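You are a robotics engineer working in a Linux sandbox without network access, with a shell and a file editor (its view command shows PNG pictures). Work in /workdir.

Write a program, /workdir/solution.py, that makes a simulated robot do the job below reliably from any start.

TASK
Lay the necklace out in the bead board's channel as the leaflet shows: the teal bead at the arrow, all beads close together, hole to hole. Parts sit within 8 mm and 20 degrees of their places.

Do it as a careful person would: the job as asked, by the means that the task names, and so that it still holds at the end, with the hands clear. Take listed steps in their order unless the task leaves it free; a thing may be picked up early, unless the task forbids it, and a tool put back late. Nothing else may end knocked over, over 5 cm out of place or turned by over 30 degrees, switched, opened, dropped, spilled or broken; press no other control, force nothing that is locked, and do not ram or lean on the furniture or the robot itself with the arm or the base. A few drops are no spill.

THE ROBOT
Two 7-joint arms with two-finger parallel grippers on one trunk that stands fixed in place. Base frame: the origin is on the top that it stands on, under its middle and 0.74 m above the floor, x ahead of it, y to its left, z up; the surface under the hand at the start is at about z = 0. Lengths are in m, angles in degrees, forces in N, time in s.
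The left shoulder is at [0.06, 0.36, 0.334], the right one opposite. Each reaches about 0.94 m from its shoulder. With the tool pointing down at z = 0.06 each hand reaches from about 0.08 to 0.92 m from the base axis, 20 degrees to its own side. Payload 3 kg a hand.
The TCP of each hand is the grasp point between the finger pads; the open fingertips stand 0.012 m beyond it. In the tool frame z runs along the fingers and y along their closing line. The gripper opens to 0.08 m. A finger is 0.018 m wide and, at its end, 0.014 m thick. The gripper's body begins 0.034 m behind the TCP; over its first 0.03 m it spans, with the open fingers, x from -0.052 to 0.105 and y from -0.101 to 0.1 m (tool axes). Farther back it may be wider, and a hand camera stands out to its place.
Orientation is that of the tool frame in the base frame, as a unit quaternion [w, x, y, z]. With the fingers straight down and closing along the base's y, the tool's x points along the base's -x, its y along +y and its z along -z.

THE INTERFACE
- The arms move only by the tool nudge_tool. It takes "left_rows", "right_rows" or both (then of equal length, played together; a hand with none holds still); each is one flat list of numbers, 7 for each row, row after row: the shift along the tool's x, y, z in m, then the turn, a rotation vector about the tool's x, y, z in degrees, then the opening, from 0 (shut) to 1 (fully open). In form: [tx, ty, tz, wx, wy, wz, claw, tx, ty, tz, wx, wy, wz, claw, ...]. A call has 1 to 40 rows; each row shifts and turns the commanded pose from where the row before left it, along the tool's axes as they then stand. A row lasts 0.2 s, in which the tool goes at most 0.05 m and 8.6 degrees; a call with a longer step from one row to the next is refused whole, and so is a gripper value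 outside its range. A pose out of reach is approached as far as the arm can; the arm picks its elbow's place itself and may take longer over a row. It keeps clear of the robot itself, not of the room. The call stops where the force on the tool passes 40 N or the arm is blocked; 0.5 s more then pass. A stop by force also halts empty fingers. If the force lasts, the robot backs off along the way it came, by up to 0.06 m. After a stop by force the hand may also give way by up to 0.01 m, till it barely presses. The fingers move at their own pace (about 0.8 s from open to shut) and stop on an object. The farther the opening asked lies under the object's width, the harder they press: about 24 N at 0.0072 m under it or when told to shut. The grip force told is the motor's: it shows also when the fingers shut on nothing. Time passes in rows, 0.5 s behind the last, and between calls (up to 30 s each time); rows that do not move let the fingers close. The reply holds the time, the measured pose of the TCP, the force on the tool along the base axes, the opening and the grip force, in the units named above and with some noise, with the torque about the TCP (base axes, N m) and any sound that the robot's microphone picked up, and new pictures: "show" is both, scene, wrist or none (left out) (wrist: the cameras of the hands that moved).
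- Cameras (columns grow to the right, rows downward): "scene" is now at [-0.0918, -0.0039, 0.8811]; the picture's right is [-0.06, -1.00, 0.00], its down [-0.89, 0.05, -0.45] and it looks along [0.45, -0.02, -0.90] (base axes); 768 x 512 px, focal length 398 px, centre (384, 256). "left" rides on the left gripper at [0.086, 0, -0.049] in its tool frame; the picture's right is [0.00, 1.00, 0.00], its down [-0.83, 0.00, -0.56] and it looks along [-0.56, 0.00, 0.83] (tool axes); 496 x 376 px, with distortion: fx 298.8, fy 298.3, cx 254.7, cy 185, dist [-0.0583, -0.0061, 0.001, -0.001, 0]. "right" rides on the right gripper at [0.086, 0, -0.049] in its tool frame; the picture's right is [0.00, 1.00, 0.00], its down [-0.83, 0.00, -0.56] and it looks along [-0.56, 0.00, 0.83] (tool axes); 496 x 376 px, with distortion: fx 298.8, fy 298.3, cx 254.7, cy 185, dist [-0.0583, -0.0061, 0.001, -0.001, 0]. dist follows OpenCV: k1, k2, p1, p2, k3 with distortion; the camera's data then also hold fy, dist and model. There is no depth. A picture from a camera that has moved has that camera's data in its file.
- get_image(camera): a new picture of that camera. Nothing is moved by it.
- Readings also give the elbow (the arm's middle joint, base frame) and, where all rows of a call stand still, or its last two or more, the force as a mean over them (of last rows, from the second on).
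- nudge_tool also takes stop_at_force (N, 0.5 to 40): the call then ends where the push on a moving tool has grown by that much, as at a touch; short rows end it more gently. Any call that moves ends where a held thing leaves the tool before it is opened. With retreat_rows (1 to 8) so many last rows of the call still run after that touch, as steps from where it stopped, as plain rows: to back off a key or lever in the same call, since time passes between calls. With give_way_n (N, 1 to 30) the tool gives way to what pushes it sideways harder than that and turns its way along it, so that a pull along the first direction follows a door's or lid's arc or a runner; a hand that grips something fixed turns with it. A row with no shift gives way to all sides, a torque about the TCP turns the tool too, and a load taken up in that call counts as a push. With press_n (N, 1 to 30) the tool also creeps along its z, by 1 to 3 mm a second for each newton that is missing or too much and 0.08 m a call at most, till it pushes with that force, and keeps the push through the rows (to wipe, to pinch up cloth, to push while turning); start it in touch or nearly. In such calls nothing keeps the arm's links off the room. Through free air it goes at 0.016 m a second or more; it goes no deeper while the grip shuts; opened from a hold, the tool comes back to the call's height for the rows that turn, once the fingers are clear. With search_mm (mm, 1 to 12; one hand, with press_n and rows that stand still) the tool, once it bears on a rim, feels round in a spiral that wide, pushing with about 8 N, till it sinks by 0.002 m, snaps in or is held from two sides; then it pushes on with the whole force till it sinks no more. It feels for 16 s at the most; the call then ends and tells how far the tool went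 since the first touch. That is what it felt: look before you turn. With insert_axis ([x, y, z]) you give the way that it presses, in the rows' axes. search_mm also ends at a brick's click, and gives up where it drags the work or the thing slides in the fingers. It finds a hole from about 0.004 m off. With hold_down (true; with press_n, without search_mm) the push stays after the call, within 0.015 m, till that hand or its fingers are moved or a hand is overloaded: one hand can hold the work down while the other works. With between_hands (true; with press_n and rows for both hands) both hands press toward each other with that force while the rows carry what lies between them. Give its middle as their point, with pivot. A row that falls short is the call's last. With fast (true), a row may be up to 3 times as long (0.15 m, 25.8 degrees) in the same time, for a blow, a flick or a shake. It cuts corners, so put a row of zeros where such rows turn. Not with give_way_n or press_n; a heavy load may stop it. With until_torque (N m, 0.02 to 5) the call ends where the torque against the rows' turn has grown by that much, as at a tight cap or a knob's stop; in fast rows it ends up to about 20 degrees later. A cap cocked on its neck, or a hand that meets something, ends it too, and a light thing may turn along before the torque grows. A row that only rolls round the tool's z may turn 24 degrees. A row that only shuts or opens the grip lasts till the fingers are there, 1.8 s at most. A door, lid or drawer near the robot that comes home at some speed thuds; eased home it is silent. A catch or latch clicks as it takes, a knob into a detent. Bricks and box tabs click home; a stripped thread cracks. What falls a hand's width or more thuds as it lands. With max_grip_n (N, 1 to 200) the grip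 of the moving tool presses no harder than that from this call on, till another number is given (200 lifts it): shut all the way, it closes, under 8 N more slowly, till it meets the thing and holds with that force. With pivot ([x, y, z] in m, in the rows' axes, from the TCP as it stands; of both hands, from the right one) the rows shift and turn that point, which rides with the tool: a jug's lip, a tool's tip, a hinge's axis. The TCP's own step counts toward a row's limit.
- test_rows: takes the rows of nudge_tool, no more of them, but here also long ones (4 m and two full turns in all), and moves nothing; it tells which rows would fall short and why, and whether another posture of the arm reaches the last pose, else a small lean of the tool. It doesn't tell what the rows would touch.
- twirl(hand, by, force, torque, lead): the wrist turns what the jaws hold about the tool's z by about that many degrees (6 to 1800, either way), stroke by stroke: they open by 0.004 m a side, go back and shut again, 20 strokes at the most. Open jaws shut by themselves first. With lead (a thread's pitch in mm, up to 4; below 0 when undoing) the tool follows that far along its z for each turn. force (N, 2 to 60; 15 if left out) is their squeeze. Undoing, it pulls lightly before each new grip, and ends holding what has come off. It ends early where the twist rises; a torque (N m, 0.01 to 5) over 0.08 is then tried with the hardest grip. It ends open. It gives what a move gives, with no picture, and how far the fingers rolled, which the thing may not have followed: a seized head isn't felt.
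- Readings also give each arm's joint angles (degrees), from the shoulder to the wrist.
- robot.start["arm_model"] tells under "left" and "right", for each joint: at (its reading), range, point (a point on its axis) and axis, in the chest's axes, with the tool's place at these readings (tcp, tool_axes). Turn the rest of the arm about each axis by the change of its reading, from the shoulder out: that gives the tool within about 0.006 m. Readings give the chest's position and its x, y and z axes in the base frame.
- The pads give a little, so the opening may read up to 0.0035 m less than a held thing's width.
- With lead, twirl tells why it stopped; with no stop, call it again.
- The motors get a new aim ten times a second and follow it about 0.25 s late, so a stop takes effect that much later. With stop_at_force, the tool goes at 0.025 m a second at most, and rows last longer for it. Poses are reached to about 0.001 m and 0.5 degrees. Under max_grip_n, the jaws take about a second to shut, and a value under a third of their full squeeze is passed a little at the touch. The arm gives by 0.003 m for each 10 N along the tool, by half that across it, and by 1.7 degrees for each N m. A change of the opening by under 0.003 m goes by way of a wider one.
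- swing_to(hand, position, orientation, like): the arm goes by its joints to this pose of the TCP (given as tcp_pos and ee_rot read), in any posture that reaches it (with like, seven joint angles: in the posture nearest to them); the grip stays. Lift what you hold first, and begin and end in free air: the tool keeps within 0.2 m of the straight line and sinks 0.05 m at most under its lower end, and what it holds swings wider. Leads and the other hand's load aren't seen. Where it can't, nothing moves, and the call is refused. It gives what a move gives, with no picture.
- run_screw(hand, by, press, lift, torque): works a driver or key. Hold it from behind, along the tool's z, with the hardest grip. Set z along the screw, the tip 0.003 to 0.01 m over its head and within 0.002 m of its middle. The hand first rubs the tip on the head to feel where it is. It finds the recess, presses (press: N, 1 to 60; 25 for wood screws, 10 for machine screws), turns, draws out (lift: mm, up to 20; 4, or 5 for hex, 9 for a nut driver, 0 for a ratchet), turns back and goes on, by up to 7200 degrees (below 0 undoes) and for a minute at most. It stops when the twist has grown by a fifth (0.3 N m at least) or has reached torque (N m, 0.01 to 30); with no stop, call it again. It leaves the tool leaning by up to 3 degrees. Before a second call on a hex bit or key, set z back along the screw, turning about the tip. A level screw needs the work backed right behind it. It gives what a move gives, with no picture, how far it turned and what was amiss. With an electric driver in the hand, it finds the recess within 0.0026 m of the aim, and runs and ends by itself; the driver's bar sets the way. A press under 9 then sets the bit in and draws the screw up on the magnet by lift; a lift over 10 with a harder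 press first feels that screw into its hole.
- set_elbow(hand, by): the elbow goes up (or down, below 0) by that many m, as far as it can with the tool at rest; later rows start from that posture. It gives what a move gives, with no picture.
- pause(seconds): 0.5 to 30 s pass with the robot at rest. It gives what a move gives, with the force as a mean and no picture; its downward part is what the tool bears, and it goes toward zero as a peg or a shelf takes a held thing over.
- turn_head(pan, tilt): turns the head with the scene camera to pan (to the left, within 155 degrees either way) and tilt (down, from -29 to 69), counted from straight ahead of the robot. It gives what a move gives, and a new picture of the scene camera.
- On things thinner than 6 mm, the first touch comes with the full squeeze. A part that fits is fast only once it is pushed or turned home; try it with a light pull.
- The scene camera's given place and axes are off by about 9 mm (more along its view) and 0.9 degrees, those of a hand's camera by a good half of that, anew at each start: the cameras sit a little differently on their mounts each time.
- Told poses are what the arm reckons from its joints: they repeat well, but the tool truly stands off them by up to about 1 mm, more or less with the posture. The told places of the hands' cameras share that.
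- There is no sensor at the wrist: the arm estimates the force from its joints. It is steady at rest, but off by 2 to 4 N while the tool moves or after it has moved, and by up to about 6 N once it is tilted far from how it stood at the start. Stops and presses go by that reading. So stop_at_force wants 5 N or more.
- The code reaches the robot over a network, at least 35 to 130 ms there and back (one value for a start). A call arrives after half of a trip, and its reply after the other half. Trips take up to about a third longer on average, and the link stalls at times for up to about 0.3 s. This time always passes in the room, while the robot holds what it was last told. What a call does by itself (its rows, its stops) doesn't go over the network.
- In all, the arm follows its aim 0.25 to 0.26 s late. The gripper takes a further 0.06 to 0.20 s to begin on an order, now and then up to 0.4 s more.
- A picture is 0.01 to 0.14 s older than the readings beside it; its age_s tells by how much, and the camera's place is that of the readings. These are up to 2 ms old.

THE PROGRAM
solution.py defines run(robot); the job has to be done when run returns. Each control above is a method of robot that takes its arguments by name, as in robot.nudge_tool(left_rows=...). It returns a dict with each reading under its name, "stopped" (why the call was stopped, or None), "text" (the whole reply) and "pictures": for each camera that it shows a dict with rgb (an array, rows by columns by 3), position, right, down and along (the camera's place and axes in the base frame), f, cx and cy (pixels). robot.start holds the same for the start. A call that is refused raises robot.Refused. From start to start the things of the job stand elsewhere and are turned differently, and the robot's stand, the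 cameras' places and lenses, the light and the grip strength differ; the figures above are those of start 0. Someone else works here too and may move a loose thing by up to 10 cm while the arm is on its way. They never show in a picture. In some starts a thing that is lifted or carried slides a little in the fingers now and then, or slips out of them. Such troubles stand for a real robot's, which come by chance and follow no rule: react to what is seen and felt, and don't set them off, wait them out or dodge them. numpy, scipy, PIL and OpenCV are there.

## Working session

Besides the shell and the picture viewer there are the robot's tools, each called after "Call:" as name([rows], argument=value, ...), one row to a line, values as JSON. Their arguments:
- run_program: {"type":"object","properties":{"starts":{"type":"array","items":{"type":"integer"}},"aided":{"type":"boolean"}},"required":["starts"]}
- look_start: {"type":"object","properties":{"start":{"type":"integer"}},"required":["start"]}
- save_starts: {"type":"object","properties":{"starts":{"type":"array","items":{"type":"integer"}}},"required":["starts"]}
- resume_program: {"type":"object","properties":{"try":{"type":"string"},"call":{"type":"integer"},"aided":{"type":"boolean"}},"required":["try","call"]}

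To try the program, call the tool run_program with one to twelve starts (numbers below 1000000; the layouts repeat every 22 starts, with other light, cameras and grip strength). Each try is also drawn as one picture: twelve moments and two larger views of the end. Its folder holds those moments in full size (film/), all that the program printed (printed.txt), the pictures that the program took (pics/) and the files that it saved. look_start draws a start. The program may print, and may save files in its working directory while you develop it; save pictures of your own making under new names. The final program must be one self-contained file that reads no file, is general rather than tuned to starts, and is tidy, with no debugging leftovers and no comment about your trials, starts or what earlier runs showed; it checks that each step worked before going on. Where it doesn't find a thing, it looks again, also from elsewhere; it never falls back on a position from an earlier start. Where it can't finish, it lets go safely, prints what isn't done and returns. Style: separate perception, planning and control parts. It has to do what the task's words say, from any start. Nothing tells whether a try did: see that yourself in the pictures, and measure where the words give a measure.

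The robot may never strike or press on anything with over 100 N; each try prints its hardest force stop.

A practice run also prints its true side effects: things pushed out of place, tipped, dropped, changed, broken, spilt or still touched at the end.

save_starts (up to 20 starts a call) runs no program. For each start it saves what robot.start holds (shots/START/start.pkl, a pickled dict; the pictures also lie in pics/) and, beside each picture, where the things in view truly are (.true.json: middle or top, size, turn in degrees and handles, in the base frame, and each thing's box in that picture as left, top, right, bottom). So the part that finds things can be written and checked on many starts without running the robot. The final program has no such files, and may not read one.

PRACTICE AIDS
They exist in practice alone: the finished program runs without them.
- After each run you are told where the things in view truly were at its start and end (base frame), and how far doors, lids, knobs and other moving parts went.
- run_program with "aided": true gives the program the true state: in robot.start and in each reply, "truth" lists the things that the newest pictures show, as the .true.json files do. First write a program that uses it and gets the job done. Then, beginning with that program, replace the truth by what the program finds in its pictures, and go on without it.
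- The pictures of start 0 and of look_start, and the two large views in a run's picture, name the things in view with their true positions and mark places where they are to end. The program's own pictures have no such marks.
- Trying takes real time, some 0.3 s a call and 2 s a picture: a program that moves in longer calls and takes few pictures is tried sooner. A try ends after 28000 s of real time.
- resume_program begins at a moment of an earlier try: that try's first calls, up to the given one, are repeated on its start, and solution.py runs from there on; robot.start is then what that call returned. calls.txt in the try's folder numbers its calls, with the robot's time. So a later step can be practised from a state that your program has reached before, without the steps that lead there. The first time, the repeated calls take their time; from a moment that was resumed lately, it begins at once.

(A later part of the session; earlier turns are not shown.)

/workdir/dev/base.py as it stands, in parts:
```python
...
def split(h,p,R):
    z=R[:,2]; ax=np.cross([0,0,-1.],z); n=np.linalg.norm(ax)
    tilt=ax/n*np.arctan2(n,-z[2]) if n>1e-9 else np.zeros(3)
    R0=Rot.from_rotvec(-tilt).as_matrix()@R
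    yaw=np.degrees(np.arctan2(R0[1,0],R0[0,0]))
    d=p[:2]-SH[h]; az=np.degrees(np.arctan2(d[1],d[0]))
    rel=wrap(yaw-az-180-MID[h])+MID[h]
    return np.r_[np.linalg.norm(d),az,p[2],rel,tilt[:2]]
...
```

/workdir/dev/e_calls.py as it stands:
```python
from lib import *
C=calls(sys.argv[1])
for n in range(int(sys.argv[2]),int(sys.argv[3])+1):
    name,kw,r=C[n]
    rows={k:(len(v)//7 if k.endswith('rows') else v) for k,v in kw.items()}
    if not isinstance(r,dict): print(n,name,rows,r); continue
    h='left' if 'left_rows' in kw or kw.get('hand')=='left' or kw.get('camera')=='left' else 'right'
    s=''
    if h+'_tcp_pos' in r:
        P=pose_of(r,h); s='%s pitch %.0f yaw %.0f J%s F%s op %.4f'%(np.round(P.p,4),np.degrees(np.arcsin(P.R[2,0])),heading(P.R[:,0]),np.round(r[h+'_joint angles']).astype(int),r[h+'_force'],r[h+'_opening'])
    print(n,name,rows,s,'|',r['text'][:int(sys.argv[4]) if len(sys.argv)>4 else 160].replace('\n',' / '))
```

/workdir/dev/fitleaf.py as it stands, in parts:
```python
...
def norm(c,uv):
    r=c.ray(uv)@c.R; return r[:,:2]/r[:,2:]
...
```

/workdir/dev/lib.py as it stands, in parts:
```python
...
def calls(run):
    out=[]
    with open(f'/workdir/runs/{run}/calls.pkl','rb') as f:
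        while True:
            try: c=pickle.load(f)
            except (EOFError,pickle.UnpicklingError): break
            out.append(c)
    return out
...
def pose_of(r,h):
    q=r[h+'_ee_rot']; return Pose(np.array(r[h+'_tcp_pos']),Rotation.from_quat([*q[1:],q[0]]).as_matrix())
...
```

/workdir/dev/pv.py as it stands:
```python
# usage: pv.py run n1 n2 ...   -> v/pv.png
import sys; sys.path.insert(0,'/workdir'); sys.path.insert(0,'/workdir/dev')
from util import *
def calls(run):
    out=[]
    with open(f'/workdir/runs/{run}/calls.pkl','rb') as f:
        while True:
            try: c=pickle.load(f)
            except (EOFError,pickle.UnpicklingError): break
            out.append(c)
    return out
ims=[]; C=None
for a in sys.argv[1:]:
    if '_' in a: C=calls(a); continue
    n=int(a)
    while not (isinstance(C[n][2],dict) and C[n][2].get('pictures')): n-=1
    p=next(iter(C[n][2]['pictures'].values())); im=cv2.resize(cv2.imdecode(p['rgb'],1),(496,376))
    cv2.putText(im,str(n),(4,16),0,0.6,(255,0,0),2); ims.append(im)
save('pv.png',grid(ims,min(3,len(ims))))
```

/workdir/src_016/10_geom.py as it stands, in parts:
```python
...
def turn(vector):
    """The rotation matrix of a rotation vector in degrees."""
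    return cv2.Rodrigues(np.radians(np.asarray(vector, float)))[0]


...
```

```bash
cd /workdir && grep -n "red" runs/021_start58/log.txt | grep -v "check" | cut -c1-200 | sed -n 1,50p
```

```text
33:[144 189]   inspect red l n1 sc 0.77 m 0.08 d(-0.7 -0.1 0.0) el 1 | err(-0.5 0.3 -0.1) yaw 1
34:[147 192]   inspect red l n2 sc 0.78 m 0.17 d(-0.1 -0.3 -0.4) da 2 el 1 | err(-0.7 -0.0 -0.5) yaw 3
35:[148 192] MOVE the red bead on the right VIA MAT l g-30 r-5 k70 a-8 d-5 [ 0.1872 -0.3466  0.0223]
36:[151 201]   hover red l n1 sc 0.83 m 0.30 d(0.2 0.3 0.0) da 3 el 1 | err(-0.5 0.3 -0.5) yaw -0
38:[156 208] TROUBLE Trouble('the fingers missed a red bead')
40:[189 253]   inspect red l n1 sc 0.72 m 0.06 d(-1.2 -0.8 0.0) el 0 | err(-0.5 -0.5 -0.4) yaw 1
41:[192 258]   inspect red l n2 sc 0.80 m 0.17 d(-0.3 -0.5 -0.5) da 3 el 0 | err(-0.8 -1.0 -0.9) yaw -1
42:[198 279]   inspect red r n1 sc 0.74 m 0.12 d(0.7 4.7 0.0) el 0 | err(0.6 5.1 -2.2) yaw 1
43:[204 283]   inspect red r n2 sc 0.84 m 0.28 d(0.0 -4.4 2.3) da 2 el 1 | err(0.6 0.7 0.1) yaw -1
46:[207 283] MOVE the red bead on the right VIA MAT r g-15 r-10 k0 a0 d8 [0.1415 0.2372 0.016 ]
47:[210 286]   hover red r n1 sc 1.02 m 0.31 d(0.8 -0.7 0.0) da 1 el 1 | err(1.4 -0.0 0.1) yaw 1
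51:[227 321]   inspect red l n1 sc 0.90 m 0.19 d(0.1 -0.3 0.0) da 2 el 1 | err(-0.7 -1.2 -0.9) yaw 1
52:[230 324]   inspect red l n2 sc 0.81 m 0.18 d(0.0 0.6 0.2) da 3 el 1 | err(-0.6 -0.6 -0.8) yaw -1
53:[233 333]   inspect red l n1 sc 0.91 m 0.25 d(0.3 2.5 0.0) da 3 el 1 | err(0.3 0.6 0.5) yaw 0
54:[237 340]   inspect red l n2 sc 0.85 m 0.26 d(-0.6 -0.5 -0.5) da 2 el 0 | err(-0.3 0.1 -0.1) yaw 2
55:[238 340] MOVE the red bead on the right  l g0 r0 k0 a0 d8 [ 0.2977 -0.0119  0.0359]
56:[241 346]   hover red l n1 sc 0.93 m 0.33 d(0.5 0.1 0.0) da 2 el 0 | err(0.2 0.2 -0.1) yaw 0
62:[256 364]   inspect red l n1 sc 0.86 m 0.17 d(-0.1 0.5 0.0) da 2 el 3 | err(-0.8 -0.1 -0.8) yaw -1
63:[259 366]   inspect red l n2 sc 0.83 m 0.19 d(0.1 -0.3 0.1) da 2 el 1 | err(-0.7 -0.4 -0.7) yaw 1
64:[259 366] TROUBLE NoWay('no red bead is to be had')
66:[292 418]   inspect red l n1 sc 0.83 m 0.14 d(-0.8 -1.2 0.0) el 2 | err(-0.4 -1.2 -1.0) yaw 2
67:[295 421]   inspect red l n2 sc 0.83 m 0.20 d(-0.0 0.5 0.3) da 2 el 2 | err(-0.5 -0.7 -0.7) yaw -0
68:[295 421] TROUBLE NoWay('no red bead is to be had')
70:[328 473]   inspect red l n1 sc 0.83 m 0.16 d(-0.6 -1.6 0.0) el 2 | err(-0.9 -1.4 -1.2) yaw 1
71:[331 476]   inspect red l n2 sc 0.79 m 0.15 d(0.0 0.6 0.4) da 2 el 1 | err(-0.9 -0.8 -0.9) yaw -1
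72:[331 476] TROUBLE NoWay('no red bead is to be had')
242:[819 1124]   inspect red l n1 sc 0.85 m 0.17 d(-0.6 -1.2 0.0) el 1 | err(-0.7 -1.6 -1.2) yaw 1
243:[822 1126]   inspect red l n2 sc 0.84 m 0.23 d(0.6 1.4 0.9) da 1 el 1 | err(-0.2 -0.2 -0.2) yaw 1
244:[822 1126] TROUBLE NoWay('no red bead is to be had')
246:[855 1176]   inspect red l n1 sc 0.83 m 0.15 d(-1.3 -1.8 0.0) el 2 | err(-1.1 -1.4 -1.2) yaw 1
247:[858 1178]   inspect red l n2 sc 0.77 m 0.19 d(0.1 0.7 0.4) da 3 el 1 | err(-1.0 -0.7 -0.7) yaw -1
248:[858 1178] TROUBLE NoWay('no red bead is to be had')
250:[891 1231]   inspect red l n1 sc 0.83 m 0.15 d(-0.6 -1.4 0.0) el 1 | err(-0.5 -0.8 -0.5) yaw 1
251:[894 1234]   inspect red l n2 sc 0.84 m 0.20 d(0.0 0.3 0.2) da 1 el 2 | err(-0.5 -0.5 -0.3) yaw 0
252:[894 1234] TROUBLE NoWay('no red bead is to be had')
273:[982 1323]   inspect red l n1 sc 0.82 m 0.14 d(-0.5 -0.5 0.0) el 1 | err(-0.5 -0.5 -0.2) yaw 1
274:[985 1326]   inspect red l n2 sc 0.83 m 0.22 d(-0.3 -0.1 -0.3) da 2 el 1 | err(-0.8 -0.7 -0.5) yaw -1
275:[985 1326] TROUBLE NoWay('no red bead is to be had')
277:[1019 1378]   inspect red l n1 sc 0.81 m 0.12 d(-0.7 -2.3 0.0) el 2 | err(-1.3 -2.2 -1.7) yaw 1
278:[1022 1381]   inspect red l n2 sc 0.82 m 0.23 d(0.6 1.6 1.2) da 1 el 1 | err(-0.7 -0.6 -0.4) yaw -0
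279:[1022 1381] TROUBLE NoWay('no red bead is to be had')
281:[1056 1433]   inspect red l n1 sc 0.83 m 0.16 d(0.0 -1.0 0.0) el 1 | err(-0.3 -1.1 -0.9) yaw 2
282:[1059 1436]   inspect red l n2 sc 0.78 m 0.21 d(-0.2 0.5 0.4) da 2 el 1 | err(-0.4 -0.6 -0.6) yaw -0
283:[1059 1436] TROUBLE NoWay('no red bead is to be had')
304:[1146 1524]   inspect red l n1 sc 0.74 m 0.08 d(-1.2 -2.0 0.0) el 0 | err(-0.7 -1.7 -1.2) yaw 1
305:[1149 1529]   inspect red l n2 sc 0.75 m 0.15 d(-0.0 1.1 0.8) da 2 el 1 | err(-0.7 -0.5 -0.4) yaw -1
306:[1149 1529] TROUBLE NoWay('no red bead is to be had')
308:[1182 1580]   inspect red l n1 sc 0.85 m 0.18 d(-1.2 -2.0 0.0) el 1 | err(-1.2 -2.4 -1.4) yaw 1
309:[1185 1583]   inspect red l n2 sc 0.84 m 0.25 d(1.0 1.8 1.1) da 0 el 1 | err(-0.3 -0.6 -0.3) yaw 1
310:[1185 1583] TROUBLE NoWay('no red bead is to be had')
```

```bash
cd /workdir/dev && sed -n 37p ../runs/021_start58/log.txt; python e_calls.py 021_start58 150 156 0 | cut -c1-200; echo; python e_calls.py 021_start44 1 10 0 | cut -c1-200; echo;  python e_calls.py 021_start44 208 215 0 | cut -c1-200;  grep -B8 -m2 "STOPPED" ../runs/021_start44/log.txt | cut -c1-200; python e_calls.py 021_start51 684 693 0 | cut -c1-200; grep -B5 -A6 -m2 "STOPPED" ../runs/021_start51/log.txt | cut -c1-200; python pv.py 021_start58 147 151 192 021_start44 1 213 225
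```

```text
[153 205]   shut -26.3 [0.3488 0.4582 0.4211]
150 nudge_tool {'left_rows': 16} [ 0.1871 -0.3456  0.0617] pitch -30 yaw 6 J[ 40  68  48  77 -19  57 -95] F[0.5, 0.4, 1.8] op 0.0400 | 
151 get_image {'camera': 'left'}  | 
152 nudge_tool {'left_rows': 11, 'stop_at_force': 14} [ 0.1875 -0.3462  0.0228] pitch -30 yaw 6 J[ 42  72  47  74 -20  55 -96] F[-0.2, 0.7, 1.2] op 0.0400 | 
153 nudge_tool {'left_rows': 1} [ 0.1875 -0.3461  0.0227] pitch -30 yaw 5 J[ 42  72  47  75 -19  54 -97] F[-0.6, 1.0, 0.9] op 0.0000 | 
154 nudge_tool {'left_rows': 1} [ 0.1875 -0.3461  0.0226] pitch -30 yaw 5 J[ 42  72  47  75 -19  54 -97] F[-0.6, 0.9, 0.9] op 0.0060 | 
155 test_rows {'left_rows': 3}  | 
156 nudge_tool {'left_rows': 5} [ 0.1876 -0.3451  0.0627] pitch -30 yaw 5 J[ 40  68  49  78 -18  56 -96] F[-0.4, 0.4, -0.4] op 0.0060 | 

1 test_rows {'left_rows': 1}  | 
2 nudge_tool {'left_rows': 1} [0.6247 0.1391 0.2686] pitch -0 yaw -180 J[ 17  14   5 111  -1  56  22] F[0.1, 0.1, -0.1] op 0.0800 | 
3 get_image {'camera': 'scene'}  | 
4 turn_head {'pan': 150, 'tilt': -25} [ 0.4927 -0.403   0.303 ] pitch -0 yaw -180 J[ -5 -18   0 142   0  55  -6] F[-0.1, 0.1, -0.4] op 0.0800 | 
5 test_rows {'right_rows': 8}  | 
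6 nudge_tool {'right_rows': 8} [ 0.3996 -0.3602  0.5502] pitch -0 yaw -180 J[ -3 -37   2 121   1  96  -2] F[0.1, 0.1, 0.3] op 0.0800 | 
7 test_rows {'left_rows': 20}  | 
8 nudge_tool {'left_rows': 20} [0.3832 0.2097 0.2858] pitch 2 yaw 175 J[ 20 -31   4 156   6  56  15] F[1.0, -0.9, 0.7] op 0.0800 | 
9 test_rows {'left_rows': 1}  | 
10 nudge_tool {'left_rows': 1} [0.3843 0.2091 0.2862] pitch 2 yaw 175 J[ 20 -30   4 156   6  56  15] F[0.8, -0.8, 0.0] op 0.0800 | 

208 nudge_tool {'right_rows': 5} [ 0.1837 -0.0206  0.076 ] pitch -3 yaw 50 J[ -13   25   70  156  -55   29 -122] F[0.3, 0.5, -0.2] op 0.0283 | 
209 get_image {'camera': 'right'}  | 
210 test_rows {'right_rows': 30}  | 
211 nudge_tool {'right_rows': 30} [ 0.3992 -0.3602  0.5504] pitch -0 yaw -180 J[-131   46  151  120  -20  101   24] F[0.3, 1.4, -0.7] op 0.0283 | 
212 swing_to {'hand': 'right', 'position': [0.4, -0.36, 0.55], 'orientation': [0.0, 6.123233995736766e-17, 1.0, 0.0], 'like': [0.0, -38.0, 0.0, 120.0, 0.0, 98.0, 0.0]} [ 0.3998 -0.3603  0.5497] pitch 
213 test_rows {'left_rows': 29}  | 
214 nudge_tool {'left_rows': 29} [ 0.4729 -0.0377  0.2757] pitch -7 yaw 134 J[-10   8  55 123 -12  46   7] F[-0.5, -2.4, 4.8] op 0.0447 | 
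215 test_rows {'left_rows': 1}  | 
[8 9] STOPPED stopped in row 10 (left hand): the force on the tool passed its limit at 45 N (the readings are from after the stop); the commanded pose is now the measured one
--
[193 263]   inspect red r n2 sc 0.73 m 0.23 d(-0.1 -0.5 0.6) da 0 el 2 | err(0.2 -0.3 -0.7) yaw 1
[194 263] MOVE the red bead on the left  r g-5 r-3 k0 a0 d6 [0.2002 0.2291 0.0273]
[197 266]   hover red r n1 sc 0.87 m 0.30 d(-0.0 0.1 0.0) da 1 el 2 | err(0.2 -0.2 -0.7) yaw 0
[199 271]   shut -0.4 [0.9219 0.0629 0.1107]
[204 277]   board [ 0.6858 -0.1794  0.    ] -0.1
[204 277]   held truth [-0.2 -0.  -1.4] yaw 0
[204 277]   slid? lead 0.00 sc 0.73 shift 0.0 0.4 angle 3
[209 284]   check red r n1 sc 0.92 m 0.30 d(0.4 -0.3 -0.4) da 3 el 2 | err(1.2 1.3 -0.1) yaw -0 | along -0.7 across 0.3 angle 3
[214 300] STOPPED stopped in row 18 (left hand): the force on the tool passed its limit at 40 N (the readings are from after the stop); the commanded pose is now the measured one
684 nudge_tool {'right_rows': 5} [0.2733 0.111  0.0746] pitch -0 yaw -3 J[ 40  24  23 133 -20  26 -97] F[2.9, -2.3, 0.4] op 0.0148 | 
685 test_rows {'right_rows': 13}  | 
686 nudge_tool {'right_rows': 13} [0.1887 0.1617 0.0729] pitch -0 yaw -91 J[ 67  25   8 130  -8  26  -7] F[0.0, -0.9, 1.6] op 0.0148 | 
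687 get_image {'camera': 'right'}  | 
688 nudge_tool {'right_rows': 14, 'stop_at_force': 14} [0.1891 0.1619 0.0329] pitch -0 yaw -92 J[ 68  30   7 128 -10  22  -5] F[0.0, 2.9, 3.5] op 0.0148 | 
689 nudge_tool {'right_rows': 1} [0.1896 0.1611 0.0333] pitch -0 yaw -92 J[ 68  30   7 128 -10  22  -6] F[0.4, -0.9, 1.5] op 0.0238 | 
690 test_rows {'right_rows': 3}  | 
691 nudge_tool {'right_rows': 5} [0.19   0.1613 0.0734] pitch -0 yaw -92 J[ 66  25   9 130  -8  26  -7] F[1.3, -1.6, 2.4] op 0.0208 | 
692 get_image {'camera': 'right'}  | 
693 test_rows {'right_rows': 13}  | 
[677 943] MOVE the pink bead on the left  r g0 r0 k0 a0 d4 [0.2733 0.1105 0.0357]
[680 944]   hover pink r n1 sc 0.91 m 0.31 d(0.2 0.3 0.0) da 2 el 1
[682 949]   shut 0.1 [ 0.1382 -0.0977 -1.0868]
[687 954]   board [-0.061   0.0381  0.    ] -0.03
[687 954]   slid? lead 0.00 sc 0.63 shift -0.5 0.0 angle 5
[689 958] STOPPED stopped in row 1 (right hand): the force on the tool passed its limit at 40 N (the readings are from after the stop); the commanded pose is now the measured one
[692 960]   check pink r n1 sc 0.51 m 0.01 d(-0.2 1.2 0.5) da 59 el 56 | along -1.5 across 0.2 angle 59
[695 964]   inspect pink r n1 sc 0.68 m 0.15 d(-0.1 -0.1 0.0) da 6 el 5
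[698 969]   inspect pink r n2 sc 0.66 m 0.18 d(-0.1 0.0 -0.1) da 4 el 2
[698 969] REVIEW
[701 971]   check pink r n1 sc 0.66 m 0.12 d(-0.7 -0.2 0.6) da 5 el 5 | along 0.0 across -0.9 angle 6
[704 972]   check black r n1 sc 0.50 m 0.05 d(-0.5 -0.9 0.0) da 12 el 8 | along 0.6 across -0.8 angle 9
```

View /workdir/v/pv.png

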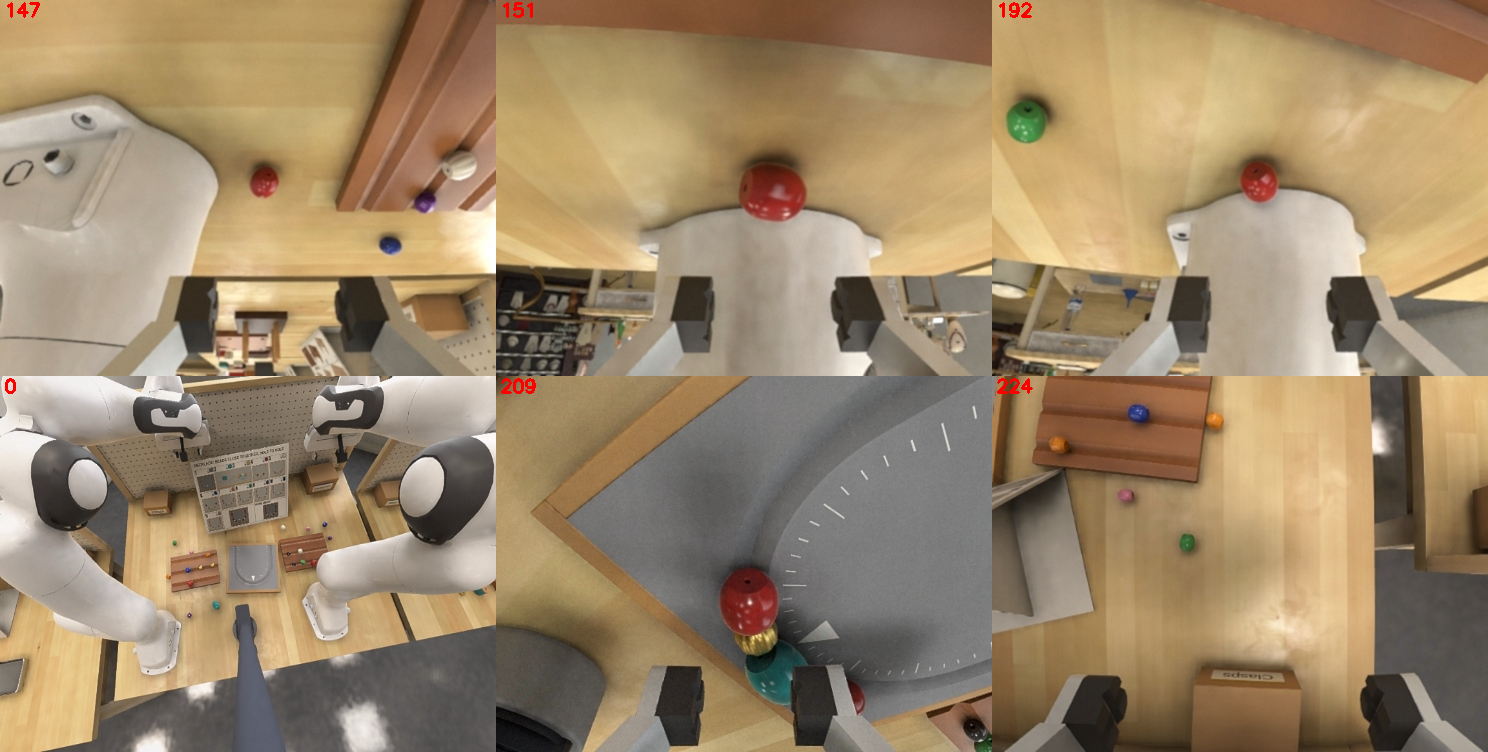

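```bash
cd /workdir/dev && grep "survey\|calibrated" ../runs/021_start44/log.txt | cut -c1-200; cat > e_truth.py <<'E'
from lib import *
C=calls(sys.argv[1]); last=None
for n,c in enumerate(C):
    if isinstance(c[2],dict):
        for t in c[2].get('truth') or []:
            if sys.argv[2] in t['name']:
                s=(np.round(t['centre'],3).tolist(),round(t['yaw']),round(t.get('tilt',0)),t.get('size'))
                if last is None or np.linalg.norm(np.array(s[0])-last[0])>0.002: print(n,t['name'],s)
                last=s
E
python e_truth.py 021_start44 leaflet; python e_truth.py 021_start44 "bead board"; python - <<'E'
from lib import *
C=calls('021_start44')
for n in (8,214):
    print(C[n][2]['text'].split('\n')[0][:300]); print([l for l in C[n][2]['text'].split('\n') if 'stopped' in l or 'sound' in l or 'back' in l], C[n][2]['left_elbow'])
    k=n-1
    while 'left_tcp_pos' not in C[k][2]: k-=1
    P=pose_of(C[k][2],'left'); p,R=P.p.copy(),P.R.copy(); out=[]
    for r in np.reshape(C[n][1]['left_rows'],(-1,7)):
        p=p+R@r[:3]; R=R@turn(r[3:6]); out.append(p.round(2).tolist())
    print(out)
E
python pv.py 021_start44 12 15 50 53
```

```text
[25 24] calibrated left [ 0.2361 -0.0741  0.02  ] -96.5415631652147 [ 0.0003 -0.0044  0.0019  0.0038  0.0077 -0.0022]
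[42 46] calibrated right [ 0.2359 -0.0743  0.02  ] -96.75515623259861 [ 0.0016 -0.0014  0.005  -0.0045 -0.0027  0.0008]
[68 76] survey 19 0 [ 0.236 -0.075  0.02 ] -96.71042369571938 Frame(origin=array([ 0.416, -0.072,  0.   ]), yaw=29.0) 2
[249 341] survey 19 0 [ 0.2191 -0.084   0.02  ] -92.31016903528358 Frame(origin=array([ 0.356, -0.084,  0.   ]), yaw=12.5) 2
[317 427] survey 19 0 [ 0.2189 -0.0846  0.02  ] -92.35218324420427 Frame(origin=array([ 0.356, -0.084,  0.   ]), yaw=12.5) 2
4 leaflet ([0.541, -0.08, 0.133], -86, 0, [0.42, 0.193, 0.265])
8 leaflet ([0.494, -0.023, 0.143], -61, 3, [0.42, 0.193, 0.265])
9 leaflet ([0.487, -0.03, 0.143], -61, 7, [0.42, 0.193, 0.265])
226 leaflet ([0.451, -0.064, 0.133], -77, 0, [0.42, 0.193, 0.265])
0 bead board ([0.238, -0.074, 0.01], -98, 0, [0.244, 0.215, 0.021])
13 bead board ([0.236, -0.075, 0.01], -97, 0, [0.244, 0.215, 0.021])
214 bead board ([0.217, -0.084, 0.01], -93, 0, [0.244, 0.215, 0.021])
time: 8.9
['stopped in row 10 (left hand): the force on the tool passed its limit at 45 N (the readings are from after the stop); the commanded pose is now the measured one'] [-0.0272, 0.386, 0.6479]
[[0.59, 0.15, 0.27], [0.55, 0.17, 0.27], [0.52, 0.18, 0.27], [0.48, 0.19, 0.27], [0.45, 0.21, 0.27], [0.41, 0.22, 0.27], [0.37, 0.24, 0.27], [0.38, 0.21, 0.27], [0.38, 0.18, 0.27], [0.38, 0.15, 0.27], [0.37, 0.12, 0.27], [0.37, 0.09, 0.27], [0.36, 0.05, 0.27], [0.34, 0.02, 0.26], [0.33, -0.01, 0.26], [0.31, -0.04, 0.26], [0.29, -0.07, 0.26], [0.26, -0.1, 0.26], [0.23, -0.13, 0.26], [0.23, -0.13, 0.26]]
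time: 300.0
['stopped in row 18 (left hand): the force on the tool passed its limit at 40 N (the readings are from after the stop); the commanded pose is now the measured one'] [0.161, 0.3091, 0.6399]
[[0.41, 0.34, 0.53], [0.43, 0.32, 0.51], [0.44, 0.3, 0.5], [0.45, 0.28, 0.48], [0.46, 0.26, 0.46], [0.47, 0.24, 0.44], [0.47, 0.22, 0.42], [0.48, 0.19, 0.41], [0.48, 0.17, 0.39], [0.49, 0.14, 0.37], [0.49, 0.12, 0.35], [0.49, 0.09, 0.34], [0.49, 0.06, 0.32], [0.48, 0.03, 0.3], [0.48, 0.01, 0.28], [0.47, -0.02, 0.27], [0.46, -0.05, 0.25], [0.45, -0.08, 0.23], [0.44, -0.11, 0.21], [0.43, -0.14, 0.19], [0.41, -0.16, 0.18], [0.39, -0.19, 0.16], [0.37, -0.22, 0.14], [0.35, -0.25, 0.12], [0.33, -0.27, 0.11], [0.3, -0.3, 0.09], [0.28, -0.32, 0.07], [0.28, -0.32, 0.07], [0.28, -0.32, 0.07]]
```

View /workdir/runs/021_start44/film.png

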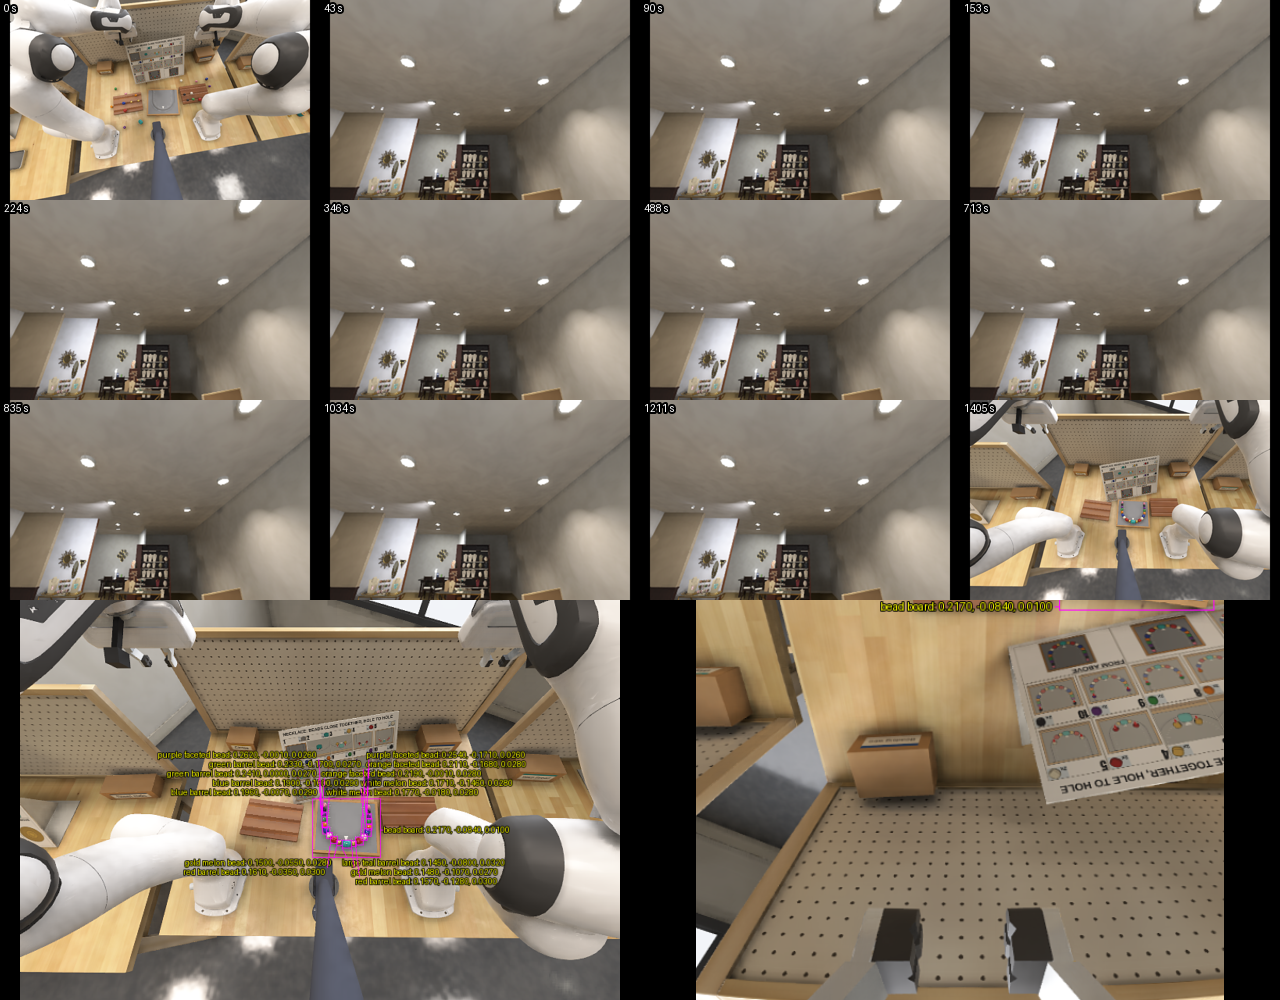

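```bash
cd /workdir && grep -h -A4 "MOVE.* d[-01][0-9]* \[" runs/021*/log.txt | grep "MOVE\|shut\|held" | cut -c1-150; grep -B7 "isn't where" runs/021_start75/log.txt | cut -c1-170; grep -B4 -A1 "UNSEEN" runs/021_start65/log.txt runs/021_start44/log.txt -h| cut -c1-170; cd dev; python e_truth.py 021_start58 "grooved" | head -3; grep -h refused ../runs/021*/log.txt | cut -c1-170 | awk '{$1=$2="";print}' | cut -c1-150 | awk 'NR%3==0'
```

```text
[348 478] MOVE the teal bead VIA MAT r g45 r35 k0 a-10 d-4 [ 0.1527 -0.0492  0.0451]
[353 486]   shut -2.1 [-0.5793 -0.8566  0.1078]
[358 490]   held truth [ 0.4 -0.1 -0.6] yaw 1
[148 192] MOVE the red bead on the right VIA MAT l g-30 r-5 k70 a-8 d-5 [ 0.1872 -0.3466  0.0223]
[153 205]   shut -26.3 [0.3488 0.4582 0.4211]
[658 960] MOVE the black bead on the left VIA MAT l g0 r0 k0 a0 d1 [ 0.2695 -0.1868  0.0274]
[663 968]   shut -0.4 [ 0.2767  0.5468 -0.5458]
[146 171] MOVE the red bead on the right VIA MAT l g-35 r-20 k40 a-8 d-1 [ 0.142  -0.2626  0.0184]
[151 183]   shut -1.2 [ 0.5833 -0.1657 -0.0034]
[156 189]   held truth [-1.5  0.3  0.4] yaw 4
[643 828] MOVE the pink bead on the right VIA MAT r g5 r5 k87 a0 d1 [ 0.4121 -0.3884  0.0274]
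[648 836]   shut -0.3 [ 0.5739 -0.2862 -0.07  ]
[170 202]   hover red l n1 sc 0.90 m 0.25 d(-0.1 0.3 0.0) da 1 el 1 | err(-0.0 0.5 -0.0) yaw 0
[172 206]   shut -0.5 [-0.5822  0.0738 -0.3863]
[177 210]   board [-0.5266  0.6601  0.    ] -0.05
[177 210]   held truth [ 1.2 -0.7 -0.4] yaw 1
[177 210]   slid? lead 0.00 sc 0.70 shift 0.0 -0.4 angle 3
[182 217]   check red l n1 sc 0.84 m 0.16 d(0.9 -0.9 0.1) da 3 el 3 | err(-0.6 -0.9 -0.1) yaw 0 | along 1.6 across -0.2 angle 3
[187 230]   UNSEEN inspect red r n1 sc 0.23 m 0.01 d(-8.8 -9.4 0.0) el 32
[187 230] TROUBLE Trouble("a red bead isn't where it was")
[230 307]   check white l n1 sc 0.97 m 0.23 d(1.4 0.3 -0.6) da 2 el 1 | err(0.2 -0.0 0.3) yaw -1 | along 1.0 across 0.8 angle 2
[234 311]   inspect white l n1 sc 0.84 m 0.17 d(0.8 -1.6 0.0) el 1 | err(0.9 -1.1 2.5) yaw -1
[237 316]   inspect white l n2 sc 0.78 m 0.16 d(-1.8 0.8 -2.9) da 2 el 1 | err(-0.9 -0.3 -0.3) yaw -1
[238 316] MOVE the white bead on the left VIA MAT l g0 r0 k89 a2 d8 [ 0.4194 -0.1993  0.0137]
[241 321]   UNSEEN hover white l n1 sc 0.14 m 0.02 d(-5.1 -3.9 0.0) da 11 el 8
[241 321] TROUBLE Trouble('a white bead has moved')
--
[269 367]   held truth [-0.5  0.8 -0.1] yaw 0
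[276 375]   inspect gold l n1 sc 0.70 m 0.03 d(3.2 -1.7 0.0) el 19 | err(2.2 -0.3 3.0) yaw -7
[279 378]   inspect gold l n2 sc 0.86 m 0.15 d(-1.9 0.6 -2.8) da 18 el 2 | err(0.3 0.3 0.2) yaw 1
[280 378] MOVE the teal bead VIA MAT l g0 r0 k10 a2 d4 [ 0.1485 -0.1082  0.0347]
[283 384]   UNSEEN hover gold l n1 sc 0.50 m 0.10 d(-0.0 -0.5 0.0) da 79 el 60 | err(0.3 -0.1 0.2) yaw -70
[283 384] TROUBLE Trouble('a gold bead has moved')
9 grooved sorting board ([0.32, -0.285, 0.006], -90, 0, [0.22, 0.15, 0.013])
9 grooved sorting board ([0.32, 0.245, 0.006], -90, 0, [0.22, 0.15, 0.013])
10 grooved sorting board ([0.32, -0.285, 0.006], -90, 0, [0.22, 0.15, 0.013])
  refused r g-20 r-15 k10 a2 d4 False False
  refused r g-25 r-20 k0 a2 d4 False False
  refused r g25 r20 k0 a-2 d4 False False
  refused r g-30 r-25 k0 a5 d4 False False
  refused r g30 r20 k0 a-5 d4 False False
  refused r g40 r39 k0 a-5 d3 False False
  refused r g-30 r-25 k10 a2 d3 False False
  refused l g40 r10 k88 a-5 d3 False False
  refused l g45 r10 k88 a-5 d4 False False
  refused l g50 r10 k80 a-8 d4 False False
  refused l g45 r15 k70 a-5 d3 False False
  refused r g-10 r-5 k0 a0 d6 True True right hand would fall short: row 3, 4, 5 (row 3: the arm would meet the robot's body; short by 0.007 m and 0.0Traceback (most recent call last):
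  File "/workdir/dev/e_truth.py", line 8, in <module>
    if last is None or np.linalg.norm(np.array(s[0])-last[0])>0.002: print(n,t['name'],s)
                                                                     ~~~~~^^^^^^^^^^^^^^^
BrokenPipeError: [Errno 32] Broken pipe
```

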